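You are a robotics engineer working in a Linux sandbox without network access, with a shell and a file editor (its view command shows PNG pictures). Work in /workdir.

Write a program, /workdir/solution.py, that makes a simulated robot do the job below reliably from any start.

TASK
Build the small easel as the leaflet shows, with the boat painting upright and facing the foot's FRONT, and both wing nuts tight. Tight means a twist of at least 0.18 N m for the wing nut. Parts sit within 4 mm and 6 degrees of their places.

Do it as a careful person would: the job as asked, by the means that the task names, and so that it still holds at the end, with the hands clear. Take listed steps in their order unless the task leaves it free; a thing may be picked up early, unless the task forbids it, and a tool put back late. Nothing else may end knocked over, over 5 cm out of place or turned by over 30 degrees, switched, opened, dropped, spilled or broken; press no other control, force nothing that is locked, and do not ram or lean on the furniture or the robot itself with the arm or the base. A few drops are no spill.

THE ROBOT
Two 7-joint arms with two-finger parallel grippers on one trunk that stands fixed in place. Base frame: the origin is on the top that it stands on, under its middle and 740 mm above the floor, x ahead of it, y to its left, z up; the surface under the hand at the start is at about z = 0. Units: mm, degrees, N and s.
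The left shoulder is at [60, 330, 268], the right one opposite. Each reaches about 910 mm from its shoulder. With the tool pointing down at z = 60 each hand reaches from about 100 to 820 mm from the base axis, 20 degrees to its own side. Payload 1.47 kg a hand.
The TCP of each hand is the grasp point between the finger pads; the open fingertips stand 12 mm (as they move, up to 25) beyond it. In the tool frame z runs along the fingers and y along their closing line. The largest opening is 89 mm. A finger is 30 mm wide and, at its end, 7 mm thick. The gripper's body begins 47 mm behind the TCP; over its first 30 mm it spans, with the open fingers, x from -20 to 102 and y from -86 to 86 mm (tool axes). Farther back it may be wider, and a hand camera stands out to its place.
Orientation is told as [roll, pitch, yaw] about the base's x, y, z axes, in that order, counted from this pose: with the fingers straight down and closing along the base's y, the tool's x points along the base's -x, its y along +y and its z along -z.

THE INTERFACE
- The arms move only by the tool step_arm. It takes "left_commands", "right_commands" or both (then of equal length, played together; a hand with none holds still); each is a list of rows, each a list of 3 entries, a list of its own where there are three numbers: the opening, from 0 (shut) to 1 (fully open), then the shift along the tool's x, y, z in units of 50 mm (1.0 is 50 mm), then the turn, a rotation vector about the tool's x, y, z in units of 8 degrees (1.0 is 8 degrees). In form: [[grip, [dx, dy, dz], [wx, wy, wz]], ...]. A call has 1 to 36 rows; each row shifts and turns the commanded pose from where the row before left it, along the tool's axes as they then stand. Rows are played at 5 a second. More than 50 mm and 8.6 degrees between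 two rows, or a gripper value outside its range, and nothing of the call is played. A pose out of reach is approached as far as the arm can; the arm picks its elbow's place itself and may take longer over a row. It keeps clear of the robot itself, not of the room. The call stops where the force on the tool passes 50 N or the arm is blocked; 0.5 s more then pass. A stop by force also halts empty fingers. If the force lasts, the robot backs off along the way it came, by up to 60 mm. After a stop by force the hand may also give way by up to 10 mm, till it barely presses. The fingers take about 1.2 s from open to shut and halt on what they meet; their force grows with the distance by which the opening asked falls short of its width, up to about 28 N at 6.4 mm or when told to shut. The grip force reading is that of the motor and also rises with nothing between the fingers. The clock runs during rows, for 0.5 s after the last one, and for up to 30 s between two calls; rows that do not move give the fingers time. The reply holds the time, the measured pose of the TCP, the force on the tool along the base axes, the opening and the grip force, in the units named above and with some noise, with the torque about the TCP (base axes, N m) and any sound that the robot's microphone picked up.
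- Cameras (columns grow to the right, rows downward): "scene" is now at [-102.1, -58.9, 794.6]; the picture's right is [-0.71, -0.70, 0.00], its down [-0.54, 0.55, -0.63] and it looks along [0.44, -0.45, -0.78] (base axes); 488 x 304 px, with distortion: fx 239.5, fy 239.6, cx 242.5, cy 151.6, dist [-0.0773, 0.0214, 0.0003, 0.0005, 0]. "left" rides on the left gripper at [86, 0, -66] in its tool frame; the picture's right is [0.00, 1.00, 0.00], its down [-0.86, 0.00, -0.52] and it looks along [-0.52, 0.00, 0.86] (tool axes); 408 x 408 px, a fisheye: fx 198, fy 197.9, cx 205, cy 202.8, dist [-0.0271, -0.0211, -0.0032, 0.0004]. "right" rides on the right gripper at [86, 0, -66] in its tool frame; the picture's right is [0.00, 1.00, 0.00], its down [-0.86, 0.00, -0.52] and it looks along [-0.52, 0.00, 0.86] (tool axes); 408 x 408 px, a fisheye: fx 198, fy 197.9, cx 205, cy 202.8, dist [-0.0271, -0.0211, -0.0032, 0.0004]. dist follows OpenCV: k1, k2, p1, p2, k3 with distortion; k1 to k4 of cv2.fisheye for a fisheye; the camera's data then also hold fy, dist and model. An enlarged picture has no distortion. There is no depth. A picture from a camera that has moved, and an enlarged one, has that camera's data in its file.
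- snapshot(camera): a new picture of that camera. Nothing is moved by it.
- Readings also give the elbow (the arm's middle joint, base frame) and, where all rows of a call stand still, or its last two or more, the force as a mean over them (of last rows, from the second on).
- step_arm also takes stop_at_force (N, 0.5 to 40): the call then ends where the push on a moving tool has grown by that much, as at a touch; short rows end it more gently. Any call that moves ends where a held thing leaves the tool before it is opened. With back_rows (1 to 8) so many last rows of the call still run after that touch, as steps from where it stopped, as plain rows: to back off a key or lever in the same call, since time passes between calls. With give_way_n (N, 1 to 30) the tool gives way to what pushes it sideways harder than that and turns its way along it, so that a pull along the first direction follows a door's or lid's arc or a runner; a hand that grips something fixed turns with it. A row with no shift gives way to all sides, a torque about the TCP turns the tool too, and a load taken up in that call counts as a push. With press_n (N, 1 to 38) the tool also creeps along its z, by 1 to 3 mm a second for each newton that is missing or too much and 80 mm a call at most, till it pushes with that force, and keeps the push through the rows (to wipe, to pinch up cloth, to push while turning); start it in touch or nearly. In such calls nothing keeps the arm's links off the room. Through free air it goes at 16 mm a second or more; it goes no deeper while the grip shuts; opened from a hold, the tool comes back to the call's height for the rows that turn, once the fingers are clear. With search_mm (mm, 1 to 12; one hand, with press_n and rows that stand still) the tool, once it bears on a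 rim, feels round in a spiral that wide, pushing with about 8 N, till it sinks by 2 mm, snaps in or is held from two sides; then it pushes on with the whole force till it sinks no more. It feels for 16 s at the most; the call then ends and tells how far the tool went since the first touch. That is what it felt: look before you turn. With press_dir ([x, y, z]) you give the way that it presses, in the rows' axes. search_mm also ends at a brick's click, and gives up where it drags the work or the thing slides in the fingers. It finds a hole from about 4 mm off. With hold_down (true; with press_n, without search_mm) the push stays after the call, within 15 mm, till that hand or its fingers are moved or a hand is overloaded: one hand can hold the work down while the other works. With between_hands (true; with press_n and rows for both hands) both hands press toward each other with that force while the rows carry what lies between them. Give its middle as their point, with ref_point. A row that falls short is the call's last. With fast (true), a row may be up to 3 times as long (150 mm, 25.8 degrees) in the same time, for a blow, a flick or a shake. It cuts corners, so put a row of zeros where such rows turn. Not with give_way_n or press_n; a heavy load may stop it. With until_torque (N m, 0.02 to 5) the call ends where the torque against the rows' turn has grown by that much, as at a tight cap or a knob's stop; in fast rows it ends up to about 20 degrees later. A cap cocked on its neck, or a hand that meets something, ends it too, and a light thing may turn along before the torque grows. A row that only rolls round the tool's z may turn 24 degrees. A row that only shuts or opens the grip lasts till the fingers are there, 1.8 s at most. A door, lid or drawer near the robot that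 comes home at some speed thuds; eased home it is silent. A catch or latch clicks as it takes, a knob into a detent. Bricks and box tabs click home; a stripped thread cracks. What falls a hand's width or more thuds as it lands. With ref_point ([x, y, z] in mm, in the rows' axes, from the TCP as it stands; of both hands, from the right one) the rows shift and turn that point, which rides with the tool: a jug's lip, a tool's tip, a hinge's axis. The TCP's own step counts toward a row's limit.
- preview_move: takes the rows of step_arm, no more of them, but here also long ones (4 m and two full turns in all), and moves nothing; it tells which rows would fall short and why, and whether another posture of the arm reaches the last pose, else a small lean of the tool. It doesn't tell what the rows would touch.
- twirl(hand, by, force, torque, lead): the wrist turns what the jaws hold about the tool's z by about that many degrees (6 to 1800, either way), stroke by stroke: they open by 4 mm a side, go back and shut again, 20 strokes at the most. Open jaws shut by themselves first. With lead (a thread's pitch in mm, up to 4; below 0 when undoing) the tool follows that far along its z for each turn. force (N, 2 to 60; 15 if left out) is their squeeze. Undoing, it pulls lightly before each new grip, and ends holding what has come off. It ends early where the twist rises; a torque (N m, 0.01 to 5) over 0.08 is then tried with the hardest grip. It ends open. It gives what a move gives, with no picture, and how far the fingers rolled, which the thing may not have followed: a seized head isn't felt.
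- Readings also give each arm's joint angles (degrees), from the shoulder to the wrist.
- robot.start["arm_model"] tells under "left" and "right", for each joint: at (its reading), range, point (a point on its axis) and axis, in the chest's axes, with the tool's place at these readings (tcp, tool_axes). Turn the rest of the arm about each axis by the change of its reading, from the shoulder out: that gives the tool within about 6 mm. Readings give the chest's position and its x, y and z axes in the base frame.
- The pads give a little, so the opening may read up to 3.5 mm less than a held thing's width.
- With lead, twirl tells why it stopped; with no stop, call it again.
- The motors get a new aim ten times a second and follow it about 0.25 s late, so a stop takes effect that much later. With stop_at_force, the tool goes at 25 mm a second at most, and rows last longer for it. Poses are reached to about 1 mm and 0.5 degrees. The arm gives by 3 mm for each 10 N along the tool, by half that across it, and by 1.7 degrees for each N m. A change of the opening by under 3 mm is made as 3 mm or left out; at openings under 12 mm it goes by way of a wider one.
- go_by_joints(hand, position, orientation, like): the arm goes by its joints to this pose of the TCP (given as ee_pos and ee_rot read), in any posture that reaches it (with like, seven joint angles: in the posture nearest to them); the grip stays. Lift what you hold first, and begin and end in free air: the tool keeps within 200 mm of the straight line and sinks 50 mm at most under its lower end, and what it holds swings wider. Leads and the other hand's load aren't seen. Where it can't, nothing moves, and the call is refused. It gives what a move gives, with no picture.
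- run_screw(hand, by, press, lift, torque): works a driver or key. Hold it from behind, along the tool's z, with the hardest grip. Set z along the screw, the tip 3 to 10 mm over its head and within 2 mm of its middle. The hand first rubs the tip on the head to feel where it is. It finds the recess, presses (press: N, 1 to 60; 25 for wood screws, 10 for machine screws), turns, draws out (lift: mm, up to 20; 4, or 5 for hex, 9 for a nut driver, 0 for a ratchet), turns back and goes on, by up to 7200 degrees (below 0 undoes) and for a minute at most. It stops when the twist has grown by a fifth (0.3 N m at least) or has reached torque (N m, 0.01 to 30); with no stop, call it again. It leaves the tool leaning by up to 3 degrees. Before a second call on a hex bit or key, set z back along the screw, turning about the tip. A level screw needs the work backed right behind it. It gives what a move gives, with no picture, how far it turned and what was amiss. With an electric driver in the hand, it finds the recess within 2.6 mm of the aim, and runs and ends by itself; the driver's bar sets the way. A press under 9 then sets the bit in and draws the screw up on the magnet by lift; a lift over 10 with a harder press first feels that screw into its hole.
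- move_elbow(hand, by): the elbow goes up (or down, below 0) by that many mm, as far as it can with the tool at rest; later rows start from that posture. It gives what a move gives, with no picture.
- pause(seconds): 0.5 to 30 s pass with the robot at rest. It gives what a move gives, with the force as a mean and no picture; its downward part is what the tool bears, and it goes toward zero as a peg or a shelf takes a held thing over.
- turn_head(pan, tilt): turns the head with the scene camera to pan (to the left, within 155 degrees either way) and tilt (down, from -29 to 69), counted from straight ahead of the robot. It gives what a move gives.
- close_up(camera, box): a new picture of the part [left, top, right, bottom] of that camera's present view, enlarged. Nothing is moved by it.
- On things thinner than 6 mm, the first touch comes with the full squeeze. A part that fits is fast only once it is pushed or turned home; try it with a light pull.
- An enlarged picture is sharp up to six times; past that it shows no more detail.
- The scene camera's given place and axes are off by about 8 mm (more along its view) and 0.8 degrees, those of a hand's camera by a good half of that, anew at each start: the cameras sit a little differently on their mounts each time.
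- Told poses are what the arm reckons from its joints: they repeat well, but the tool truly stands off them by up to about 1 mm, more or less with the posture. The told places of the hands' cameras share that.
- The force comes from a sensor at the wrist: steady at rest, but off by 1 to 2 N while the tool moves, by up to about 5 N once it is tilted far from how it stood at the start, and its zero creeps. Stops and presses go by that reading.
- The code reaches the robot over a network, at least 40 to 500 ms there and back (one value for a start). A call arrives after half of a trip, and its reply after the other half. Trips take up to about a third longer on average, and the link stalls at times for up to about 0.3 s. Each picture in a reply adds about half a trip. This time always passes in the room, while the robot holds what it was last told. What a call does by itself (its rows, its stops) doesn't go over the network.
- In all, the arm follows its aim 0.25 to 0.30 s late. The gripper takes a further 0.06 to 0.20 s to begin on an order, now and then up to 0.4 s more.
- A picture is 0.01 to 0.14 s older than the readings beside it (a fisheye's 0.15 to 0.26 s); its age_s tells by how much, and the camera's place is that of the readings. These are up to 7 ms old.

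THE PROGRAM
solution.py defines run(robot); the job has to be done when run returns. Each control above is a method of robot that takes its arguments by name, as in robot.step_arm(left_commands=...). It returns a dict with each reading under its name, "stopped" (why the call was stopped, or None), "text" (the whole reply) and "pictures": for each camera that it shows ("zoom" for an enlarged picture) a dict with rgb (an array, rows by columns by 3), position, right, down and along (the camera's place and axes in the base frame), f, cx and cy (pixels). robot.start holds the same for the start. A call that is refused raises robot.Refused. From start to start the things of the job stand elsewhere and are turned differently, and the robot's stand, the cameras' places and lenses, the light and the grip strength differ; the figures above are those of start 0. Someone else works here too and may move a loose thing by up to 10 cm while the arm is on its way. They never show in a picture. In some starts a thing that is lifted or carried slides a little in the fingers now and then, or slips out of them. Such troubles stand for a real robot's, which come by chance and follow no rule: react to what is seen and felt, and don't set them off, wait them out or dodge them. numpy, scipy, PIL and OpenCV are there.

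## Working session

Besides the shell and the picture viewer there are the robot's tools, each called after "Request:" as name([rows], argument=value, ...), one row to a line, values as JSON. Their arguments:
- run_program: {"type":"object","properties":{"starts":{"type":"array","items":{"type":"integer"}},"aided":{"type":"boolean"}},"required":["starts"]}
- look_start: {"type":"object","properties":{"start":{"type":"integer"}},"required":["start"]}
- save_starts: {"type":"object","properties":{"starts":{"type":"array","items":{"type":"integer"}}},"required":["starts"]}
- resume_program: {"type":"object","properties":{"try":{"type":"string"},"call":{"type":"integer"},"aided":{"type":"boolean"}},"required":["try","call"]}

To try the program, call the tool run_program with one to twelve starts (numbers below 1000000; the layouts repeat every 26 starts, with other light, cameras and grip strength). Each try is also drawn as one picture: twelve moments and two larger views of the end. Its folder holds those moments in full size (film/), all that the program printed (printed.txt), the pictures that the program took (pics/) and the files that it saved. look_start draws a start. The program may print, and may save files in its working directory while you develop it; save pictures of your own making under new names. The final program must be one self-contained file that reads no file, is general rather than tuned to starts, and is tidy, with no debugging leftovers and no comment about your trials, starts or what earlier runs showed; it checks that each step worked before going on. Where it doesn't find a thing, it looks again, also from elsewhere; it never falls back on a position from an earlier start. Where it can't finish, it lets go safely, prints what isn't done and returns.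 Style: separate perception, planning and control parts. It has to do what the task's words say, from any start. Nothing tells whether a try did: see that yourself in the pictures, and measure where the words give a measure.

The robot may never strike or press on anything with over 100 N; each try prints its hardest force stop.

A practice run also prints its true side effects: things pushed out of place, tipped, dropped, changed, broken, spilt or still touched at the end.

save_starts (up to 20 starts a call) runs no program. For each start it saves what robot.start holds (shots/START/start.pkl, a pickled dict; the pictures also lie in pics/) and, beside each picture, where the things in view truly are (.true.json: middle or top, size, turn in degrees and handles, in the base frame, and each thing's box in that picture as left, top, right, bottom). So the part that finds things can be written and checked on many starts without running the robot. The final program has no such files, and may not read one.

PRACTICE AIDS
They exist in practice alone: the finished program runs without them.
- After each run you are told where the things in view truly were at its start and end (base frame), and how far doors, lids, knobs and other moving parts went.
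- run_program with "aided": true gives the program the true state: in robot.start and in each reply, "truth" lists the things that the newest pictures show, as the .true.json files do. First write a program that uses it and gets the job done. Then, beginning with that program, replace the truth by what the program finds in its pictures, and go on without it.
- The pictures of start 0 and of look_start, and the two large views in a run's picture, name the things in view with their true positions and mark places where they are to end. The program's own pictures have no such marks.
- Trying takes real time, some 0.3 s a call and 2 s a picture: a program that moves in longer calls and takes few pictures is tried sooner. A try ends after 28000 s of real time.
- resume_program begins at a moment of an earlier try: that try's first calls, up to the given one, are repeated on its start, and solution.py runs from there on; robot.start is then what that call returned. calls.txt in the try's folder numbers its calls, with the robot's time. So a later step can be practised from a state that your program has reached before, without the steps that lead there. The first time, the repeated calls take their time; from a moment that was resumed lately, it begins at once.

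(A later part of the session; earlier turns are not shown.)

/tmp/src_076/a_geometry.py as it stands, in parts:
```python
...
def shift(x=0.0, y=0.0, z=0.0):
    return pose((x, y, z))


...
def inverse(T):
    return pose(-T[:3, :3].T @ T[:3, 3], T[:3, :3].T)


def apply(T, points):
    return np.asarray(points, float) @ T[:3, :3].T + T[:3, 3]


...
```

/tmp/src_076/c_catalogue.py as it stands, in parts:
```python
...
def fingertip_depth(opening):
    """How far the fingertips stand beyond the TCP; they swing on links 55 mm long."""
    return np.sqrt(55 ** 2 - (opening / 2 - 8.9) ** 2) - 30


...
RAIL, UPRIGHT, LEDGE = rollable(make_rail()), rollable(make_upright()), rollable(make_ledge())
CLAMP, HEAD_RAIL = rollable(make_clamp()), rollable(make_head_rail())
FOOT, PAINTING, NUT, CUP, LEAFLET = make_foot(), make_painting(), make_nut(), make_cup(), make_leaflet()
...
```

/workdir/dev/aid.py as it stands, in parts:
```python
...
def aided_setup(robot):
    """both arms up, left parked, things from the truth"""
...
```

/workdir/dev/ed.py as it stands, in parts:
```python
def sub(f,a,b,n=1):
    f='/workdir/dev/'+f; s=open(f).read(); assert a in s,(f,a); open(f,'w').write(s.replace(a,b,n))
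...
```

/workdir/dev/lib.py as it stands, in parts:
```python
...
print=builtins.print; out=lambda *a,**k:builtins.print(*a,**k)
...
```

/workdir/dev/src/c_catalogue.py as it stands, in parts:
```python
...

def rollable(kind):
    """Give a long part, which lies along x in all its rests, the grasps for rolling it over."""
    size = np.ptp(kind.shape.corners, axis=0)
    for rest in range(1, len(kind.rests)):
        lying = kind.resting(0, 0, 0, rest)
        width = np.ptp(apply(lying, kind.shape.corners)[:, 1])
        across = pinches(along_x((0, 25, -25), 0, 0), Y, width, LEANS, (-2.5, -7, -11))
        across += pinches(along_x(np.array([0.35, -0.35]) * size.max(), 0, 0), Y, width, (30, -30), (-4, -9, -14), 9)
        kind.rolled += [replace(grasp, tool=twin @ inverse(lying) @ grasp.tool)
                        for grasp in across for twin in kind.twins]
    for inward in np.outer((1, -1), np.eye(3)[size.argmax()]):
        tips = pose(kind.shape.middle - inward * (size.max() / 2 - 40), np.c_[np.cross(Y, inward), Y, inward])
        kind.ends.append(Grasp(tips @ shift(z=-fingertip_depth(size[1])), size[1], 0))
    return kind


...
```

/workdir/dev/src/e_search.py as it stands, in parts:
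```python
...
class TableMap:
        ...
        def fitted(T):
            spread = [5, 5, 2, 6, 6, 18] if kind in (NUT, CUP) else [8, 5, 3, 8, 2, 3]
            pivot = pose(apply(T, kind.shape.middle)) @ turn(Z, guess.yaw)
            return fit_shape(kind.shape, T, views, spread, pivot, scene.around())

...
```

```bash
cd /workdir/dev; sed -n 1,188p src/b_shapes.py | grep -n "def \|class " ; sed -n '/def hides/,/^$/p;/def boxes/,/^$/p;/def add_solid/,/^$/p;/def add_blocks/,/^$/p' src/b_shapes.py; cat > x1.py <<'E'
exec(open('lib.py').read())
import collections
from scipy.spatial import ConvexHull
def extent(kind,g,half=15,back=22,inset=0.5):
    tip=fingertip_depth(g.width)
    P=np.array(list(itertools.product(np.arange(-half+inset,half,1.0),np.arange(-45,45.1,.5),np.arange(tip-inset,tip-back,-1.0))))
    Q=apply(g.tool,P); inside=np.zeros(len(P),bool)
    for s in kind.shape.solids:
        e=ConvexHull(s).equations; inside|=(Q@e[:,:3].T+e[:,3]).max(1)<1e-6
    if not inside.any(): return None
    y=P[inside,1]; lo,hi=y.min(),y.max()
    return lo,hi,int((y<lo+1.1).sum()/3),int((y>hi-1.1).sum()/3)
if __name__=='__main__':
  for kind in (RAIL,UPRIGHT,LEDGE,PAINTING,CLAMP,HEAD_RAIL,NUT,CUP):
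    for name in ('grasps','carries','rolled','ends'):
        c=collections.Counter(); gs=getattr(kind,name)
        for g in gs[::1 if kind is not CUP else 7]:
            e=extent(kind,g)
            if e is None: c[(round(g.width,1),None)]+=1; continue
            lo,hi,a,b=e
            if abs(hi-lo-g.width)>1.6 or abs(lo+hi)/2>1.1 or min(a,b)<12: c[(round(g.width,1),float(lo),float(hi),'small' if min(a,b)<12 else '', round(g.cost))]+=1
        if gs: print(kind.name,name,len(gs),dict(c))
E
timeout 560 python x1.py
```

```text
8:class Boxes:
16:    def of(cls, boxes, frame=np.eye(4), radius=0.0):
21:    def __add__(self, other):
24:    def __getitem__(self, rows):
27:    def at(self, poses, swell=0.0):
33:    def gaps(self, other, horizon=40.0):
55:def capsules(starts, ends, radii):
63:class Shape:
72:    def __init__(self, spacing=2.5, warm=True):
80:    def of(cls, boxes):
86:    def add_solid(self, corners, frame=np.eye(4)):
93:    def add_line(self, a, b, first, second, kind=RIDGE):
104:    def add_blocks(self, blocks, holes=()):
109:        def within(boxes):
132:    def add_circle(self, radius, z, facing, outward=1, x=0.0, y=0.0):
141:    def add_cylinder(self, radius, z0, z1, rims=(-1, 1)):
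151:    def add_hull(self, corners):
160:    def add_print(self, corners, normal):
165:    def drop_edges(self, unwanted):
170:    def corners(self):
174:    def middle(self):
177:    def hides(self, points, eye):
    def add_solid(self, corners, frame=np.eye(4)):
        self.boxes += Boxes.of(np.c_[np.min(corners, 0), np.max(corners, 0)], frame)
        corners = apply(frame, corners)
        self.solids.append(corners)
        self.planes.append(np.unique(ConvexHull(corners).equations.round(5), axis=0))
        return self

    def add_blocks(self, blocks, holes=()):
        """The union of the boxes in `blocks`, less the boxes in `holes`."""
        cuts = [np.unique([b[k] for b in list(blocks) + list(holes)]) for k in range(3)]
        middles = np.stack(np.meshgrid(*[(c[1:] + c[:-1]) / 2 for c in cuts], indexing='ij'), -1)

    def hides(self, points, eye):
        """Which of the points lie behind a solid as seen from the eye (all in the shape's frame)."""
        hidden = np.zeros(len(points), bool)
        rays = eye - points
        for planes in self.planes:
            height = points @ planes[:, :3].T + planes[:, 3] + 0.15
            rate = rays @ planes[:, :3].T
            crossing = -height / np.where(np.abs(rate) < 1e-9, 1e-9, rate)
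            enter = np.where(rate < -1e-9, crossing, 0).max(1)
            leave = np.where(rate > -1e-9, crossing, 1).min(1)
            hidden |= enter < leave
        return hidden
back rail grasps 90 {}
back rail carries 40 {}
back rail rolled 456 {(np.float64(26.0), -13.0, 13.0, 'small', 10): 2, (np.float64(26.0), -13.0, 1.0, '', 11): 2, (np.float64(26.0), -13.0, 13.0, 'small', 11): 4, (np.float64(26.0), -1.0, 13.0, '', 12): 4, (np.float64(26.0), -13.0, 13.0, 'small', 12): 2, (np.float64(26.0), -13.0, 1.0, '', 13): 2}
back rail ends 2 {}
upright grasps 50 {}
upright carries 50 {}
upright rolled 228 {}
upright ends 2 {}
ledge grasps 4 {}
ledge carries 40 {}
ledge rolled 342 {(np.float64(21.0), -10.0, 10.5, 'small', 9): 1, (np.float64(21.0), -1.5, 10.5, '', 10): 4, (np.float64(21.0), -1.5, 10.5, '', 11): 5, (np.float64(21.0), -10.5, 10.0, 'small', 10): 2, (np.float64(21.0), -10.5, 1.5, '', 11): 6, (np.float64(21.0), -10.5, 1.5, '', 12): 5, (np.float64(21.0), -10.0, 10.5, 'small', 11): 1, (np.float64(21.0), -1.5, 10.5, '', 12): 4, (np.float64(21.0), -1.5, 10.5, '', 13): 2, (np.float64(21.0), -10.5, 1.5, '', 0): 1, (np.float64(21.0), -1.5, 10.5, '', 0): 1, (np.float64(21.0), -10.5, 1.5, '', 1): 3, (np.float64(21.0), -1.5, 10.5, '', 1): 3, (np.float64(21.0), -10.5, 1.5, '', 2): 6, (np.float64(21.0), -1.5, 10.5, '', 2): 6, (np.float64(21.0), -10.5, 1.5, '', 3): 8, (np.float64(21.0), -1.5, 10.5, '', 3): 8, (np.float64(21.0), -10.5, 1.5, '', 4): 9, (np.float64(21.0), -1.5, 10.5, '', 4): 9, (np.float64(21.0), -10.5, 1.5, '', 5): 8, (np.float64(21.0), -1.5, 10.5, '', 5): 8, (np.float64(21.0), -10.5, 1.5, '', 6): 6, (np.float64(21.0), -1.5, 10.5, '', 6): 6, (np.float64(21.0), -10.5, 1.5, '', 7): 3, (np.float64(21.0), -1.5, 10.5, '', 7): 3, (np.float64(21.0), -10.5, 1.5, '', 8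): 1, (np.float64(21.0), -1.5, 10.5, '', 8): 1, (np.float64(21.0), -10.5, 1.5, '', 9): 1, (np.float64(21.0), -1.5, 10.5, '', 9): 1, (np.float64(21.0), -10.5, 1.5, '', 10): 3, (np.float64(21.0), -10.5, 1.5, '', 13): 1}
ledge ends 2 {}
painting grasps 140 {}
canvas clamp grasps 60 {}
canvas clamp carries 40 {}
canvas clamp rolled 342 {(np.float64(22.0), -11.0, 3.0, '', 9): 2, (np.float64(22.0), -3.0, 11.0, '', 9): 2, (np.float64(22.0), -11.0, 3.0, '', 10): 5, (np.float64(22.0), -3.0, 11.0, '', 10): 6, (np.float64(22.0), -11.0, 3.0, '', 11): 7, (np.float64(22.0), -11.0, 11.0, 'small', 11): 4, (np.float64(22.0), -3.0, 11.0, '', 11): 5, (np.float64(22.0), -11.0, 11.0, 'small', 12): 5, (np.float64(22.0), -3.0, 11.0, '', 12): 4, (np.float64(22.0), -11.0, 3.0, '', 12): 3, (np.float64(22.0), -11.0, 3.0, '', 13): 1, (np.float64(22.0), -11.0, 11.0, 'small', 13): 2, (np.float64(22.0), -11.0, 11.0, 'small', 10): 1, (np.float64(22.0), -3.0, 11.0, '', 13): 1}
canvas clamp ends 2 {}
head rail grasps 90 {}
head rail carries 80 {}
head rail rolled 228 {}
head rail ends 2 {}
wing nut grasps 2 {}
wing nut carries 28 {}
dipper cup grasps 216 {}
dipper cup carries 54 {}
```

```bash
cd /workdir/dev; cat build.py; sed -n 80,140p aid.py; python - <<'E'
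from ed import *
sub(C,'''def rollable(kind):
''','''def fitted(grasps, shape):
    """The grasps, each centred on what its pads cover of the shape; none whose pads end just at a step in it."""
    for grasp in grasps:
        x, y, z = apply(inverse(grasp.tool), shape.edges[:, :3]).T
        outside = np.maximum(np.abs(x) - 15, z - fingertip_depth(grasp.width))
        surely, perhaps = y[outside < -2], y[outside < 2]
        if len(surely) and np.ptp(perhaps) - np.ptp(surely) < 1.5:
            centred = grasp.tool @ shift(y=(surely.min() + surely.max()) / 2)
            yield replace(grasp, tool=centred, width=round(np.ptp(surely)))


def rollable(kind):
''')
sub(C,'''        kind.rolled += [replace(grasp, tool=twin @ inverse(lying) @ grasp.tool)
                        for grasp in across for twin in kind.twins]
''','''        kind.rolled += fitted([replace(grasp, tool=twin @ inverse(lying) @ grasp.tool)
                               for grasp in across for twin in kind.twins], kind.shape)
''')
E
cat > x10.py <<'E'
exec(open('x1.py').read().split("if __name__")[0])
for kind in (RAIL,UPRIGHT,LEDGE,CLAMP,HEAD_RAIL):
    c=collections.Counter((g.width,round(g.cost)>=9) for g in kind.rolled); print(kind.name,len(kind.rolled),sorted(c.items()))
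    c=collections.Counter()
    for g in kind.rolled:
        lo,hi,a,b=extent(kind,g)
        if abs(hi-lo-g.width)>1.6 or abs(lo+hi)/2>1.1 or min(a,b)<12: c[(g.width,float(lo),float(hi),min(a,b))]+=1
    print('   ',dict(c))
E
python x10.py; sed -n 475,590p src/g_planning.py
```

```text
import sys,glob,re
# build.py [extra files...]: dev build;  build.py final: without DEV lines
final=sys.argv[1:]==['final']
s=''.join(open(f).read() for f in sorted(glob.glob('/workdir/dev/src/*.py')))
if final: s=''.join(l for l in s.splitlines(True) if not l.rstrip().endswith('# DEV'))
else:
    s+=open('/workdir/dev/aid.py').read()
    if '@' in sys.argv:
        import pickle,base64
        i=sys.argv.index('@'); run,call=sys.argv[i+1],int(sys.argv[i+2]); del sys.argv[i:]
        f=open(glob.glob(f'/workdir/runs/{run}*/ck.pkl')[0],'rb'); best=None
        while f.peek(1):
            c,d=pickle.load(f)
            if c<=call: best=(c,d)
        print('checkpoint',best[0]); s+='RESUME=%r\n'%base64.b64encode(pickle.dumps((call,best[1]))).decode()
    for f in sys.argv[1:]: s+='\n'+open('/workdir/dev/'+f).read()
open('/workdir/solution.py','w').write(s); compile(s,'s','exec'); print(len(s.splitlines()),'lines')
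    b.arm.readings=L.readings; b.arm.glide(raised(b.arm.tool,50))
    b.arm.swing(b.arm.chain.postures(pose((400,-250,380),TOOL_DOWN)@turn(Z,180))[0][0,0])
    add(robot.snapshot(camera='right')); add(robot.snapshot(camera='scene')); add(robot.snapshot(camera='left'))
    b.scene+=things_of(tr.values()); b.planner.extend_ground(); print(len(b.scene),'things')
    return b
def keep(tag,views,more=None):
    import pickle; checkpoint()
    pickle.dump(dict(more=more,truth=_B[0].arm.readings.get('truth'),call=_calls[0],views=[(v.picture,v.mount,v.blockers[0][1] if v.blockers else None) for v in views],opening=_B[0].arm.opening),open(f'k{_calls[0]:04d}_{tag}.pkl','wb'))

DROP=[]; _rng=[None]
def drop_test(b,tr):
    """emulate a slip: DROP holds (kind name, farthest way, tilt)"""
    hit=[d for d in DROP if d[0]==tr.thing.kind.name]
    if not hit: return
    DROP.remove(hit[0]); _,far,tilt=hit[0]; arm=b.arm
    if _rng[0] is None: _rng[0]=np.random.default_rng(int(arm.lens.rgb.sum()))
    r=_rng[0]
    dep,postures,arr=b.planner.way(arm.posture,tr.entry,b.bulk,b.planner.obstacles([b.held]),True)
    q=[arm.chain.solve(dep,arm.posture)[0][0],*postures]
    tools=np.vstack([line(arm.aim,dep,3)]+[arm.chain.forward(np.linspace(a,c,60))[0] for a,c in zip(q,q[1:])])
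    s=np.r_[0,np.cumsum([max(apart(a,c)[0],2.5*apart(a,c)[1]) for a,c in zip(tools,tools[1:])])]
    at=r.uniform(far/4,far); pick=lambda a,c:[tools[min(np.searchsorted(s,x),len(s)-1)] for x in np.arange(a,c,14)]
    if arm.follow(pick(0,at)): raise Setback('harness blocked')
    lean=turn(X,r.choice([-1,1])*tilt)
    if tilt: arm.glide(raised(arm.aim,20)@lean)
    note('DROP',tr.thing.kind.name,apply(arm.tool@inverse(b.hold.tool),tr.thing.kind.shape.middle).round())
    arm.grip=min(1,(arm.opening+14)/WIDEST)
    arm.follow([raised(T,20*bool(tilt))@lean for T in pick(at,at+55)]); arm.rest(); arm.jaws(0)
    r=arm.robot.snapshot(camera='right')
    print('   truth',[(t['centre'],t['yaw'],t['tilt']) for t in r.get('truth',[]) if NAMES.get(t['name']) is tr.thing.kind])
    b.check_hold()
back rail 448 [((14, True), 8), ((16, False), 180), ((16, True), 48), ((26, False), 180), ((26, True), 32)]
    {}
upright 228 [((14, False), 180), ((14, True), 48)]
    {}
ledge 332 [((12, True), 20), ((21, False), 174), ((21, True), 24), ((54, False), 90), ((54, True), 24)]
    {(21, -10.5, 1.5, 660): 31, (21, -1.5, 10.5, 660): 31, (21, -10.5, 1.5, 656): 6, (21, -1.5, 10.5, 656): 6, (21, -10.5, 1.5, 627): 6, (21, -1.5, 10.5, 627): 6, (21, -10.5, 1.5, 658): 6, (21, -1.5, 10.5, 658): 6, (21, -1.5, 10.5, 642): 2, (21, -10.5, 1.5, 642): 2}
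canvas clamp 342 [((14, True), 24), ((22, False), 180), ((22, True), 24), ((46, False), 90), ((46, True), 24)]
    {(22, -3.0, 11.0, 642): 4, (22, -3.0, 11.0, 660): 2, (22, -11.0, 11.0, 1): 4, (22, -11.0, 3.0, 642): 4, (22, -11.0, 3.0, 660): 2, (22, -11.0, 11.0, 4): 4, (22, -11.0, 11.0, 7): 4}
head rail 228 [((12, False), 180), ((12, True), 48)]
    {}
    def taking_back(self, thing, tool):
        """The grasp on a part in the left hand that is nearest to this pose of the tool, or None."""
        planner = self.beside_left_hand()
        picks = planner.picks(thing, thing.kind.grasps + thing.kind.carries, planner.obstacles([thing]))
        grasps = [pick[0] for pick in picks]
        return min(grasps, key=lambda grasp: grasp.cost + apart(tool, thing.pose @ grasp.tool)[1] / 12, default=None)

    def pulls(self, thing, lengths, bends):
        """The ways to pull the thing over the table toward the robot, straight or in a bow of so many degrees a mm."""
        group = self.scene.with_riders(thing)
        obstacles = self.obstacles(group)
        parts = self.things([other for other in self.scene if other in group or other.kind not in LEAFLET_STEPS])[1:]
        inward = unit((self.chain.shoulder - thing.middle) * [1, 1, 0])
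        picks = self.picks(thing, thing.kind.pulls, self.obstacles([thing]))
        for grasp, opening, hover, effort in itertools.islice(picks, 8):
            tool = thing.pose @ grasp.tool
            bulk = sum((other.kind.shape.boxes.at(inverse(tool) @ other.pose) for other in group), hand_boxes(opening))
            room = min(self.tool_room(tool, bulk, obstacles[1:])[0] - 0.5, 8)
            ahead = inward if grasp.closes else unit(-tool[:3, 2] * [1, 1, 0])
            slants, share = ((0, 35, -35, 65, -65), 1) if grasp.closes else ((0, 14, -14), 0.45)
            for slant, curl in itertools.product(slants, share * np.array(bends)):
                for length in lengths:
                    step = apply(turn(Z, slant + curl * length / 2), ahead) * length
                    moved = pose(thing.middle + step) @ turn(Z, curl * length) @ pose(-thing.middle)
                    way = line(tool, moved @ tool, 15)
                    if unit(step) @ inward < 0.3 or self.tool_room(way, bulk, obstacles[1:]).min() < room:
                        break
                    crowding = thing.kind.shape.boxes.at(moved @ thing.pose).gaps(parts).min() < self.FINGER_ROOM
                    if not crowding and self.can_follow(way, hover, obstacles) is not None:
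                        cost = grasp.cost + effort + length / 60 + 0.7 * bool(slant) + 0.7 * bool(curl)
                        yield Transfer(thing, moved @ thing.pose, grasp, opening, hover, None, cost)

    def pulling(self, thing, outlook):
        """The best pull after which a far part can be built in, or at least be lifted; or None."""
        obstacles = self.obstacles([thing])
        best, least = None, outlook.cost - 3
        for pull in sorted(self.pulls(thing, range(30, 220, 30), (0, 0.4, -0.4)), key=lambda pull: pull.cost):
            if pull.cost / 2 > least - 0.5:
                break
            picks = self.picks(replace(thing, pose=pull.target), thing.kind.grasps + thing.kind.carries, obstacles)
            lifting = min((grasp.cost + effort for grasp, _, _, effort in itertools.islice(picks, 4)), default=np.inf)
            cost = min(outlook.cost_from(pull.target), self.AWKWARD + lifting) + pull.cost / 2
            if cost < least:
                best, least = pull, cost
        return best

    def pulling_easel(self, outlook):
        """A short pull on the easel's foot that brings a part's place within reach, or None."""
        pulls = list(self.pulls(self.scene.foot, [42], (0, 0.3, -0.3, 0.58, -0.58)))
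        costs = [outlook.cost_from(pull.target, outlook.planner.scene.foot) + pull.cost / 4 for pull in pulls]
        return pulls[np.argmin(costs)] if min(costs, default=np.inf) < outlook.cost else None

    def room_needed(self, thing, outlooks):
        """The room that has to be free for the fingers round a part or, if it lies far off, for pulling it nearer."""
        alone = Scene(other for other in self.scene if other is thing or other not in outlooks)
        pull = self.among(alone).pulling(thing, outlooks[thing])
        if pull is None:
            return thing.kind.shape.boxes.at(thing.pose, self.FINGER_ROOM)
        moving = hand_boxes(pull.opening).at(pull.grasp.tool) + thing.kind.shape.boxes
        way = moving.at(line(thing.pose, pull.target, 20), 10)
        return way + thing.kind.shape.boxes.at(pull.target, self.FINGER_ROOM)

    def detour(self, thing, outlooks):
        """The next move that helps a part which could hardly be built in from where it lies, or None."""
        outlook = outlooks[thing]
        transfer = (self.handing_over(thing) or self.carrying(thing, outlook, outlook.cost - 3)
                    or self.pulling(thing, outlook))
        bearable = outlook.cost < np.inf and not thing.kind.pulls
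        if transfer or bearable or outlook.planner.pulling(outlook.double, outlook):
            return transfer
        room = self.room_needed(thing, outlooks)
        in_the_way = [other for other in outlooks
                      if other is not thing and other.kind.shape.boxes.at(other.pose).gaps(room).min() < 0]
        clearings = (self.carrying(other, outlooks[other], 2 * self.AWKWARD, room) for other in in_the_way)
        return next(filter(None, clearings), None)

    def preparation(self):
        """The next move that has to come before the next step, for its sake or a later one's; or None."""
        outlooks = self.rehearse()
        hindered = (thing for thing, outlook in outlooks.items() if outlook.cost > self.AWKWARD)
        transfer = next(filter(None, (self.detour(thing, outlooks) for thing in hindered)), None)
        first = next(iter(outlooks.values()), None)
        return transfer or (self.pulling_easel(first) if first and first.cost == np.inf else None)

    def regripping(self, nut):
        """How to take hold again of a nut on its stud, with the wrist free to turn it on; or None."""
        picks = self.picks(nut, NUT.grasps, self.obstacles([nut, *self.scene.built(UPRIGHT)]))
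        transfers = [Transfer(nut, nut.pose, grasp, opening, hover, None, abs(self.chain.roll(hover) + 10))
                     for grasp, opening, hover, _ in picks]
        return min(transfers, key=lambda transfer: transfer.cost, default=None)

    def stations(self, target, distance, slants, bulk, bearings=range(0, 360, 30)):
        """Postures from which the hand's camera has the target in plain sight, the easiest first.

        A slant is the angle between the line of sight and the vertical; above 0 the tool leans further than the camera.
        """
        obstacles = self.obstacles()
        eyes = np.array([pose(target) @ turn(Z, way) @ pose(axes=TOOL_DOWN) @ turn(Y, 31 - slant)
                         @ pose(axes=CAMERA[:3, :3]) @ shift(z=-distance) for slant in slants for way in bearings])
        tools = eyes @ inverse(CAMERA)
        near = target + unit(eyes[:, :3, 3] - target) * 75
        good = self.tool_room(tools, bulk, obstacles) > self.ROOM
        good &= capsules(eyes[:, :3, 3], near, 4).gaps(self.things()) > 0
        if not good.any():
            return np.zeros((0, 7))
        q, reached = self.chain.postures(tools[good])
        q = q[reached]
        if len(q):
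            q = q[self.allowed(q) & (self.arm_room(q, obstacles) > 5)]
        return q[np.argsort(self.strain(q), kind='stable')]
```

```bash
cd /workdir/dev; grep -l "aided_setup" *.py; ls -lt *.py | head -20; cat t.py | head -40; sed -n 250,262p ../runs/080_start282/calls.txt
```

```text
aid.py
-rw-r--r-- 1 agent agent   456 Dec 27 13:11 x10.py
-rw-r--r-- 1 agent agent  1189 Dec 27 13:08 x1.py
-rw-r--r-- 1 agent agent   791 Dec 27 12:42 x2.py
-rw-r--r-- 1 agent agent  1342 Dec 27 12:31 x3.py
-rw-r--r-- 1 agent agent  1020 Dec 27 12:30 x4.py
-rw-r--r-- 1 agent agent  2085 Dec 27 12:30 x5.py
-rw-r--r-- 1 agent agent  1698 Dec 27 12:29 x6.py
-rw-r--r-- 1 agent agent  1376 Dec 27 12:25 x7.py
-rw-r--r-- 1 agent agent  1214 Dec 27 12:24 x8.py
-rw-r--r-- 1 agent agent   968 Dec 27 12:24 x9.py
-rw-r--r-- 1 agent agent   670 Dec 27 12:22 sheet.py
-rw-r--r-- 1 agent agent   969 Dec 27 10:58 t1.py
-rw-r--r-- 1 agent agent  2439 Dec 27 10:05 tplan.py
-rw-r--r-- 1 agent agent   406 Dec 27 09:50 t2.py
-rw-r--r-- 1 agent agent  1103 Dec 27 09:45 t.py
-rw-r--r-- 1 agent agent  2080 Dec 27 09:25 synth.py
-rw-r--r-- 1 agent agent  1463 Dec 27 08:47 tesc.py
-rw-r--r-- 1 agent agent  1025 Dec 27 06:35 tflip.py
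-rw-r--r-- 1 agent agent   786 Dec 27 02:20 tm.py
-rw-r--r-- 1 agent agent  2722 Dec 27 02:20 ts.py
from lib import *
import synth,sys
n=int(sys.argv[1])
scene=synth.synth(n); pl=planner(scene,n%26)
for t in scene: t.doubt=5 if t.kind is LEAFLET else 1
foot=scene.foot
for kind in LEAFLET_STEPS[:3]:
    th=scene.loose(kind)[0]; th.place=scene.free_places(kind)[0]; th.pose=foot.pose@th.place
L=scene.loose(LEDGE)[0]
print('ledge',L.middle.round(),np.linalg.norm(L.middle[:2]-[60,-330]),'foot',foot.middle.round(),bearing(foot.pose[:3,0]))
o=pl.rehearse()
print({t.kind.name:round(v.cost,1) for t,v in o.items()})
ob=pl.obstacles([L])
print('picks',[(round(g.cost,1),round(e,1)) for g,_,_,e in itertools.islice(pl.picks(L,LEDGE.grasps+LEDGE.carries,ob),6)])
print('pull picks',[(g.closes,round(g.cost,1),round(e,1)) for g,_,_,e in itertools.islice(pl.picks(L,LEDGE.pulls,ob),8)])
print('placings',[(g.cost,round(e,1)) for g in LEDGE.grasps for _,_,e in pl.placings(LEDGE,g,pl.targets(LEDGE),ob)])
P=list(pl.pulls(L,range(30,220,30),(0,.4,-.4))); print(len(P),'pulls')
cv2.imwrite('o.png',topview(scene,[(LEDGE.shape.boxes.at(p.target)[:1],(0,0,255)) for p in P[::3]],k=.7))
whypick(pl,L,LEDGE.pulls,14)
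250 524.7 s step_arm
251 526.2 s pause
252 526.8 s close_up
253 528.9 s step_arm
254 530.4 s pause
255 532.2 s step_arm
256 534.6 s go_by_joints
257 536.1 s pause
258 537.8 s step_arm
259 540.1 s step_arm
260 542.0 s go_by_joints
261 543.8 s go_by_joints
262 546.4 s go_by_joints
```

```bash
cd /workdir/dev; cat > go_on.py <<'E'
_run=run
def run(robot):
    global Builder
    b=aided_setup(robot); Builder=lambda r:b
    _run(robot)
E
python build.py go_on.py @ 080_start282 256
```

```text
checkpoint 256
2976 lines
```

Request:
resume_program(try="080_start282", call=256)

```text
start 282: the program ran to its end; ended at 2312 s after 898 calls; force stops 0; side effects: none; picture: runs/081_start282/film.png
truly, at the start (base frame, mm): easel foot middle [615.0, -349.0, 22.0], turned 55.0 degrees; notched back rail middle [640.0, -43.0, 13.0], turned 136.0 degrees; easel upright middle [755.0, -400.0, 7.0], turned 134.0 degrees; dipper cup middle [302.0, -148.0, 16.0], turned 14.0 degrees; easel upright middle [806.0, -447.0, 7.0], turned 128.0 degrees; dipper cup middle [387.0, 64.0, 16.0], turned 94.0 degrees; easel ledge middle [820.0, -600.0, 11.0], turned 24.0 degrees; small boat painting middle [426.0, -244.0, 68.0], turned 133.0 degrees; canvas clamp middle [571.0, -158.0, 11.0], turned -131.0 degrees; head rail middle [313.0, -262.0, 6.0], turned -45.0 degrees; wing nut middle [495.0, 49.0, 11.0], turned -178.0 degrees; wing nut middle [448.0, -75.0, 11.0], turned -144.0 degrees; leaflet middle [422.0, -574.0, 133.0], turned 132.0 degrees; canvas holder middle [426.0, -244.0, 15.0], turned 133.0 degrees
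truly, at the end (base frame, mm): easel foot middle [617.0, -348.0, 22.0], turned 54.0 degrees; notched back rail middle [573.0, -317.0, 17.0], turned 54.0 degrees; easel upright middle [580.0, -408.0, 125.0], turned -128.0 degrees; dipper cup middle [567.0, -453.0, 58.0], turned -50.0 degrees; easel upright middle [662.0, -295.0, 125.0], turned -127.0 degrees; dipper cup middle [699.0, -268.0, 58.0], turned 73.0 degrees; easel ledge middle [631.0, -359.0, 55.0], turned 54.0 degrees; small boat painting middle [634.0, -361.0, 116.0], turned 54.0 degrees; canvas clamp middle [628.0, -356.0, 179.0], turned 54.0 degrees; head rail middle [621.0, -352.0, 227.0], turned -125.0 degrees; wing nut middle [580.0, -408.0, 243.0], turned -138.0 degrees; wing nut middle [662.0, -295.0, 243.0], turned -116.0 degrees; leaflet middle [422.0, -574.0, 133.0], turned 132.0 degrees; canvas holder middle [426.0, -244.0, 15.0], turned 133.0 degrees
[524] Setback: the painting is not between the fingers.
[618] Setback: the canvas clamp is not between the fingers.
[1014] Setback: the arm was stopped on its way: stopped (right hand): the held thing left the tool; the commanded pose is now the measured one.
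[1154] The easel is built, and both wing nuts are tight.
```

```bash
cd /workdir; cp /tmp/final_077.py solution.py; grep -v "^    " runs/081_start282/log.txt | cut -c1-190 | sed -n 1,110p
```

```text
[286] fallen back rail 0.7 3 (array([327.,  77.,   8.]), array([0., 1., 0.]))
[286] move back rail False 17.12 [ 52.  -3.   0. 151.  72.  17.  79.]
[292] sight#1 back rail sup 0.98 n 289 [-0.32 -0.08 -0.39  0.    0.   -0.04]
resync 1.18 0.13
[300] sight#2 back rail sup 1.00 n 54 [-0.25  1.84  0.01  0.03 -0.    0.31]
[302] closed 14.0 [0.2 0.3 1.3] [ 1.42 -0.11  0.    0.23  0.14  0.21]
[308] hold#3 back rail sup 1.00 n 30 [-0.02  0.75  0.13 -0.01 -0.    0.03]
[323] closed 16.0 [0.2 0.1 0.2] [-0.19 -0.1  -0.31 -0.1  -0.3  -0.1 ]
[333] put [ 0.73 -0.19  1.4   0.    0.2  -0.1 ] [0.3 0.  0.5]
[338] sight#4 back rail sup 1.00 n 203 [ 0.41  3.18 -0.17  0.01 -0.   -0.03]
[338] plan back rail 0.0 0.25 38 [ 76.  13.   0. 127.  -0.  40.  -4.] [  1.  19.   0. 119.  -0.  43. -54.]
[343] sight#5 back rail sup 1.00 n 204 [-0.02  0.06 -0.11  0.   -0.   -0.02]
[349] sight#6 back rail sup 1.00 n 102 [ 0.02 -0.4  -0.17 -0.02  0.    0.02]
[351] closed 16.0 [0.3 0.1 0.3] [ 0.57  0.6  -0.25  0.   -0.19  0.08]
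[364] socket#7 foot sup 1.00 n 449 [-0.06  0.25 -0.05 -0.06  0.05  0.03]
[366] hold#8 back rail sup 0.98 n 52 [-0.12 -0.39  0.07 -0.04 -0.02 -0.05]
[370] dip -1 0 0.79
resync 1.03 0.27
[377] down [ 0.29 -0.29  0.07 -0.14  0.02 -0.12] [0.2 0.1 0.5] [-0.07  0.09 -0.01]
[378] hold#9 back rail sup 1.00 n 53 [ 0.18  0.    0.15 -0.   -0.06  0.02]
[383] sight#10 back rail sup 0.98 n 200 [-0.01 -0.22 -0.03 -0.01  0.01 -0.1 ]
[383] confirm True 0.22
[383] plan upright 1 1.7 42 [-16.  52.   0.  73.  60.  42. -97.] [ 11.  12.   0. 121. -71.  33. -75.]
[389] sight#11 upright sup 0.97 n 320 [-0.5   0.28  0.01  0.   -0.01  0.05]
[395] sight#12 upright sup 0.96 n 147 [-0.28 -0.26 -0.01 -0.   -0.    0.01]
[397] closed 19.9 [ 0.6 -0.9  0.6] [ 0.63 -0.59  0.05 -0.07 -0.11  0.07]
[410] socket#13 foot sup 1.00 n 480 [ 0.52 -0.11 -0.16 -0.08  0.05 -0.12]
[412] hold#14 upright sup 1.00 n 124 [ 0.04  0.02  0.53 -0.12 -0.12 -0.01]
[416] down [-0.38 -0.1  -0.12  0.02  0.12  0.06] [ 1.3 -1.7 -0.9] [-0.01 -0.12  0.06]
[417] hold#15 upright sup 0.77 n 95 [ 0.02 -0.18 -0.15  0.08  0.09  0.02]
[422] sight#16 upright sup 0.81 n 293 [-0.05 -0.07  0.23 -0.04  0.05  0.04]
[422] confirm True 0.32
[422] plan upright 1 3.12 42 [ -14.   43.    0.   89.   65.   41. -107.] [ -6.  -2.   0. 139. -86.  20. -73.]
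[430] sight#17 upright sup 0.98 n 329 [ 0.05  0.44 -0.    0.   -0.    0.05]
[436] sight#18 upright sup 0.99 n 157 [-0.34 -0.34 -0.02 -0.    0.   -0.  ]
[438] closed 19.9 [ 0.7 -0.6  0.6] [ 0.5   0.2   0.32  0.04 -0.1  -0.04]
[452] socket#19 foot sup 0.96 n 436 [-0.63  0.7   0.27  0.07 -0.16  0.07]
[454] hold#20 upright sup 1.00 n 124 [-0.14  0.01  0.05 -0.11 -0.24  0.01]
[458] down [ 0.01  0.14 -0.36  0.04  0.11 -0.23] [ 1.6 -1.8 -1.5] [-0.03 -0.12  0.06]
[459] hold#21 upright sup 0.77 n 95 [ 0.16 -0.02  0.13 -0.    0.14  0.01]
[464] sight#22 upright sup 0.88 n 304 [-0.25 -0.02 -0.05 -0.07  0.05 -0.01]
[464] confirm True 0.39
[464] plan ledge 0.0 1.21 76 [ 63.  14.   0. 127.   0.  40. -17.] [ -4.  17.   0.  85.  -0.  78. 121.]
[470] sight#23 ledge sup 0.90 n 860 [-0.23 -0.16 -0.07  0.01  0.    0.07]
[476] sight#24 ledge sup 0.89 n 386 [ 0.26  0.09  0.08 -0.02  0.01  0.03]
[478] closed 53.8 [-0.1 -0.1  0.2] [-0.96  0.42 -0.08  0.17  0.11  0.04]
[492] socket#25 upright sup 1.00 n 269 [-0.47  0.38  0.08  0.04  0.01  0.03]
[492] socket#26 upright sup 0.97 n 53 [-0.09  0.71 -0.03  0.05 -0.1   0.14]
[494] SLID#27 ledge sup 0.86 n 428 [-0.3   0.31  5.46  0.03  2.54  0.  ]
[500] down [ 0.47 -0.19  3.22 -0.23  0.04  0.12] [-0.4  0.1  0.7] [-0.12  0.05  0.02]
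[501] SLID#28 ledge sup 0.77 n 411 [-0.12  0.09  3.66  0.06 -0.05 -0.01]
[506] sight#29 ledge sup 0.78 n 613 [-0.22  0.66 -0.11 -0.   -0.01  0.32]
[506] confirm True 0.7
[506] plan painting 1.0 1.2 38 [  15.  -16.    0.  141.    0.   55. -117.] [ -3.  27.   0.  82.  -0.  70. -58.]
[515] sight#30 painting sup 0.94 n 203 [-0.19 -0.18 -0.25  0.04  0.04 -0.09]
[521] sight#31 painting sup 0.97 n 117 [ 0.03  0.12  0.07  0.01  0.01 -0.02]
[523] closed 16.0 [0.2 0.4 0.4] [ 0.65 -0.42  0.01  0.02  0.04 -0.09]
Setback: the painting is not between the fingers.
[524] SETBACK the painting is not between the fingers stopped in row 4 (right hand): the held thing left the tool; the commanded pose is now the measured one [ 415.4 -232.9  175.4] 0.0
final ledge 6 0.87 2459 [ 1.1  0.3 -0.5  0.1  0.   0.2] False
final upright 6 0.87 1101 [0.3 0.3 0.2 0.  0.  0.1] False
final upright 6 0.91 1151 [ 0.3  0.5  0.3  0.1 -0.   0.1] False
final back rail 6 0.77 694 [-0.5 -0.4  0.  -0.  -0.1  0.2] False
[561] plan painting 1.0 1.35 38 [  9. -11.   0. 135.   9.  62.  51.] [ -8.  22.   0.  93.  10.  61. 113.]
[567] sight#32 painting sup 0.83 n 182 [ 0.32 -0.13 -0.02 -0.   -0.   -0.09]
[573] sight#33 painting sup 0.94 n 116 [ 0.1   0.32 -0.2   0.03  0.03 -0.03]
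[575] closed 16.0 [0.3 0.5 0.7] [-0.02  0.3  -0.37  0.11 -0.05 -0.02]
[588] socket#34 ledge sup 0.98 n 386 [-0.32  0.21  0.08  0.09 -0.04  0.02]
[590] hold#35 painting sup 0.92 n 79 [ 0.2   0.57  0.31  0.04  0.11 -0.04]
[595] down [-0.01 -0.54 -0.3  -0.04  0.11 -0.07] [-1.   0.   4.7] [0.   0.11 0.04]
[598] hold#36 painting sup 0.95 n 82 [-0.04 -0.24  0.29 -0.03 -0.09 -0.04]
[603] sight#37 painting sup 0.96 n 208 [-0.44  0.03 -0.01  0.01 -0.01 -0.11]
[603] confirm True 0.44
[603] plan canvas clamp 0.0 0.51 68 [ 18.  24.   0. 111.  -0.  45. -31.] [ -3.  18.   0.  83.  -0.  79. 123.]
[609] sight#38 canvas clamp sup 1.00 n 364 [-0.04  0.7  -0.19  0.04 -0.04 -0.08]
[615] sight#39 canvas clamp sup 1.00 n 182 [-0.24 -0.04 -0.02 -0.01  0.01  0.02]
[617] closed 46.0 [-0.1  0.3  0.8] [ 0.46 -0.02 -0.06  0.    0.16 -0.13]
Setback: the canvas clamp is not between the fingers.
[618] SETBACK the canvas clamp is not between the fingers stopped in row 4 (right hand): the held thing left the tool; the commanded pose is now the measured one [ 571.5 -158.1   73.1] 34.3
[649] fallen canvas clamp 0.93 3 (array([ 583., -164.,   11.]), array([-0.,  0.,  1.]))
final ledge 6 0.9 1743 [ 0.9  0.5  0.1 -0.1  0.   0.1] False
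final upright 6 0.9 1083 [-0.5 -0.2  0.2 -0.1  0.2 -0. ] False
final upright 6 0.86 973 [ 0.1 -0.   0.3 -0.   0.   0.2] False
final back rail 6 0.79 603 [-0.5 -0.3  0.2 -0.2 -0.1  0.2] False
final painting 6 0.96 1075 [ 1.   0.4 -0.3 -0.4 -0.1  0.2] False
[665] plan canvas clamp 0.0 0.94 68 [ 18.  25.   0. 109.  -0.  46. -26.] [ -3.  18.   0.  83.  -0.  79. 122.]
[671] sight#40 canvas clamp sup 1.00 n 364 [ 0.03  0.57 -0.27  0.04 -0.04 -0.03]
[677] sight#41 canvas clamp sup 1.00 n 182 [-0.18 -0.26 -0.02 -0.01  0.01  0.02]
[679] closed 46.0 [0.1 0.3 0.6] [ 0.64 -0.19  0.07 -0.1   0.06 -0.12]
[691] socket#42 upright sup 1.00 n 254 [ 0.09  0.46  0.11 -0.1  -0.01  0.23]
[691] socket#43 upright sup 0.98 n 158 [ 0.09  0.98  0.45  0.09 -0.04  0.2 ]
[693] SLID#44 canvas clamp sup 1.00 n 100 [-0.09  0.3   4.14  0.01  0.26 -0.09]
[698] down [ 0.7  -0.92 -0.4  -0.11  0.26 -0.26] [-0.6 -0.1  3.7] [-0.08  0.05  0.01]
[701] hold#45 canvas clamp sup 0.86 n 72 [0.05 0.19 0.12 0.01 0.   0.04]
[706] sight#46 canvas clamp sup 0.99 n 290 [ 0.72 -0.22 -0.21 -0.01  0.01 -0.27]
[706] confirm True 0.78
[706] plan head rail 0.0 1.68 46 [  15.  -27.    0.  169.   -0.   37. -120.] [ -2.  16.   0.  85.  -0.  78. -57.]
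[714] sight#47 head rail sup 1.00 n 295 [ 0.07 -0.22 -0.17  0.01  0.01 -0.04]
[720] sight#48 head rail sup 1.00 n 148 [-0.05  0.08  0.02 -0.02 -0.02  0.  ]
[722] closed 24.2 [0.1 0.1 0.6] [ 0.12  0.06  0.52 -0.   -0.07 -0.06]
[736] socket#49 upright sup 0.98 n 227 [-0.09  0.18  0.64 -0.07  0.03 -0.1 ]
[736] socket#50 upright sup 0.98 n 224 [-0.02 -0.29  0.14  0.03  0.01  0.05]
[738] hold#51 head rail sup 1.00 n 75 [-0.2  -0.38 -0.13 -0.01  0.12  0.03]
[742] down [ 0.72 -0.69 -0.41 -0.31 -0.02  0.06] [-0.4  0.2  5.4] [-0.11  0.07  0.  ]
[745] hold#52 head rail sup 1.00 n 70 [ 0.15 -0.17  0.2  -0.   -0.07  0.04]
[750] sight#53 head rail sup 0.97 n 266 [ 0.15  0.55 -0.21  0.02 -0.01  0.13]
[750] confirm True 0.61
[750] plan wing nut 0.0 0.39 26 [ 33.  11.   0. 129.  -0.  41.  -2.] [  3.  26.   0.  70.  -0.  84. -91.]
[756] sight#54 wing nut sup 0.96 n 297 [-0.06  0.27 -0.04 -0.    0.    0.35]
[762] sight#55 wing nut sup 1.00 n 151 [-0.01 -0.24 -0.08 -0.   -0.    0.04]
```

View /workdir/runs/081_start282/film.png

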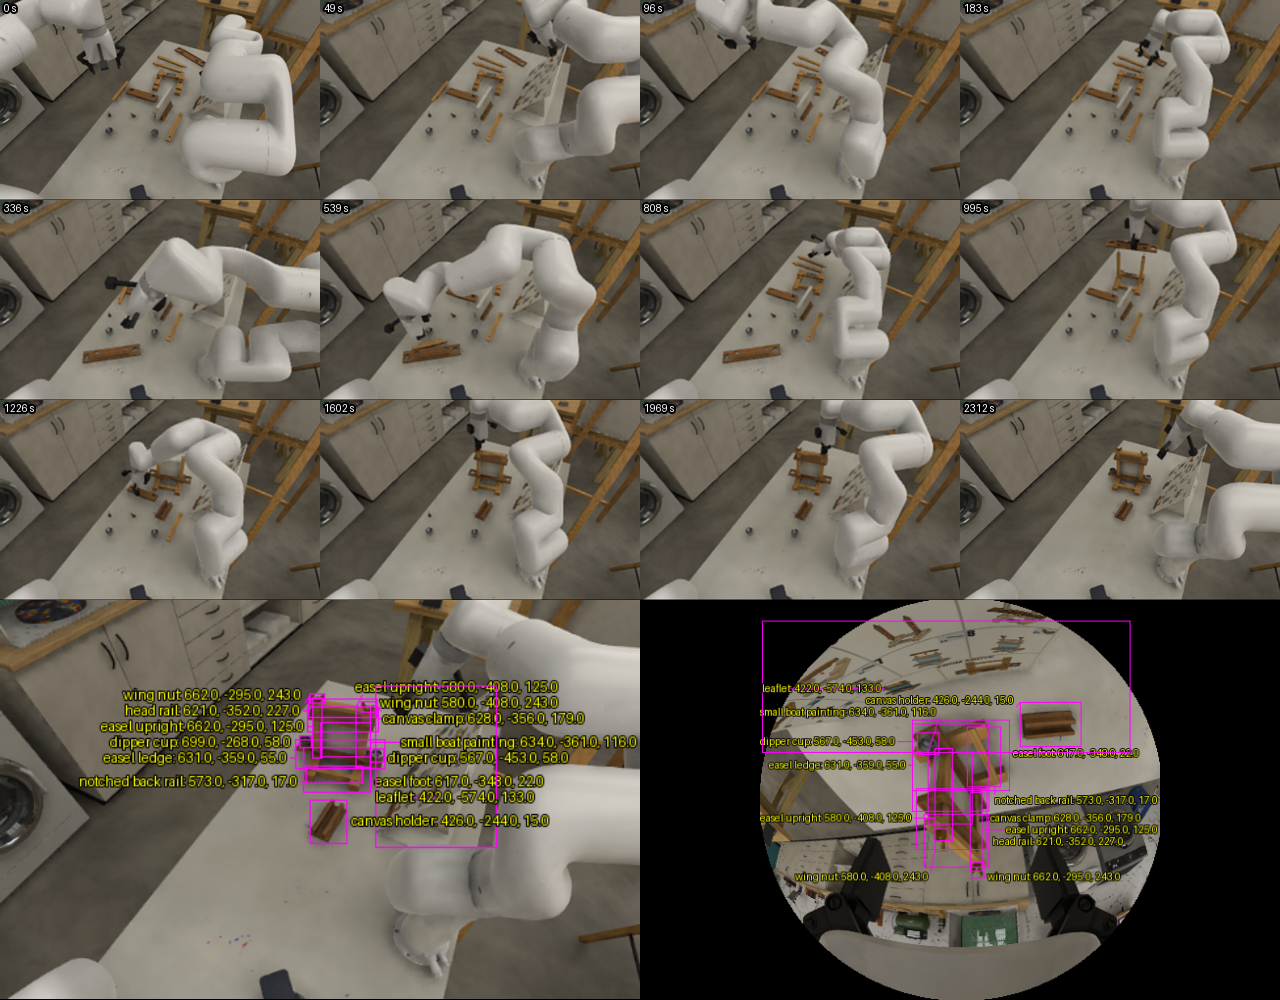

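```bash
cd /workdir/dev; cp -r src /tmp/src_082; python build.py final; cp ../solution.py /tmp/final_082.py; cd ..; grep -c "DEV" solution.py; awk 'length>120' solution.py | wc -l; python -m pyflakes solution.py 2>&1 | head; python -c "
import time; t=time.time(); import solution; print('import %.1f s'%(time.time()-t))"; rm -rf __pycache__; diff /tmp/final_077.py solution.py
```

```text
2827 lines
0
0
python3.13: No module named pyflakes
import 0.7 s
435a436,446
> def fitted(grasps, shape):
>     """The grasps, each centred on what its pads cover of the shape; none whose pads end just at a step in it."""
>     for grasp in grasps:
>         x, y, z = apply(inverse(grasp.tool), shape.edges[:, :3]).T
>         outside = np.maximum(np.abs(x) - 15, z - fingertip_depth(grasp.width))
>         surely, perhaps = y[outside < -2], y[outside < 2]
>         if len(surely) and np.ptp(perhaps) - np.ptp(surely) < 1.5:
>             centred = grasp.tool @ shift(y=(surely.min() + surely.max()) / 2)
>             yield replace(grasp, tool=centred, width=round(np.ptp(surely)))
> 
> 
444,445c455,456
<         kind.rolled += [replace(grasp, tool=twin @ inverse(lying) @ grasp.tool)
<                         for grasp in across for twin in kind.twins]
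---
>         kind.rolled += fitted([replace(grasp, tool=twin @ inverse(lying) @ grasp.tool)
>                                for grasp in across for twin in kind.twins], kind.shape)
1131,1134c1142,1150
<     kind, seat = part.kind, scene.foot.pose @ part.place
<     guesses, spread, slack = [seat], [1.5, 1.5, 1.5, 0.7, 0.7, 1], 0
<     if kind is PAINTING:
<         guesses = [seat @ shift(x=x) for x in (0, -8, 8, -16, 16)]
---
>     kind, others = part.kind, scene.around(part)
>     slack = THREAD / 2 if kind is NUT else 0
>     seat = shift(z=-slack) @ scene.foot.pose @ part.place
>     pivot = seat @ pose(kind.shape.middle)
> 
>     def likeliest(guesses, spread):
>         fits = [fit_shape(kind.shape, guess, views, spread, pivot, others) for guess in guesses]
>         return max(fits, key=lambda fit: fit.support * fit.merit * fit.points)
> 
1136,1140c1152,1158
<         guesses = [shift(z=-THREAD / 2) @ seat @ turn(Z, yaw) for yaw in range(0, 180, 30)]
<         spread, slack = [1.5, 1.5, 2.5, 0.3, 0.3, 15], THREAD / 2
<     fits = [fit_shape(kind.shape, guess, views, spread, others=scene.around(part)) for guess in guesses]
<     fit = max(fits, key=lambda fit: fit.support * fit.merit * fit.points)
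<     off = np.abs(apply(fit.pose, kind.shape.middle) - apply(guesses[0], kind.shape.middle)) - slack * Z
---
>         fit = likeliest([seat @ turn(Z, yaw) for yaw in range(0, 180, 30)], [1.5, 1.5, 2.5, 0.3, 0.3, 15])
>     elif kind is PAINTING:
>         in_groove = likeliest([seat @ shift(x=x) for x in (0, -8, 8, -16, 16)], [2, 0.5, 0.5, 0.2, 0.2, 0.15])
>         fit = likeliest([in_groove.pose], [1, 1.5, 1.5, 0.7, 0.7, 0.5])
>     else:
>         fit = likeliest([seat], [1.5, 1.5, 1.5, 0.7, 0.7, 1])
>     off = np.abs(apply(fit.pose, kind.shape.middle) - pivot[:3, 3]) - slack * Z
1143c1161
<         right, wrong = (evidence(kind.shape, T, views, scene.around(part)) for T in kind.either_way(fit.pose))
---
>         right, wrong = (evidence(kind.shape, T, views, others) for T in kind.either_way(fit.pose))
1438a1457
>     BOX_MARGIN = 6
1657a1677,1682
>     def is_cramped(self, thing, grasp, target):
>         """Whether a hand that holds the thing so would surely meet something on the way down to the target."""
>         tool = target @ grasp.tool
>         way = line(raised(tool, thing.kind.travel), tool)
>         return self.tool_room(way, hand_boxes(grasp.width), self.obstacles([thing])).min() < -self.BOX_MARGIN
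> 
2591a2617,2618
>             if self.planner.is_cramped(thing, self.hold, target):
>                 raise Setback(f'the {kind.name} has slid too far in the fingers')
```

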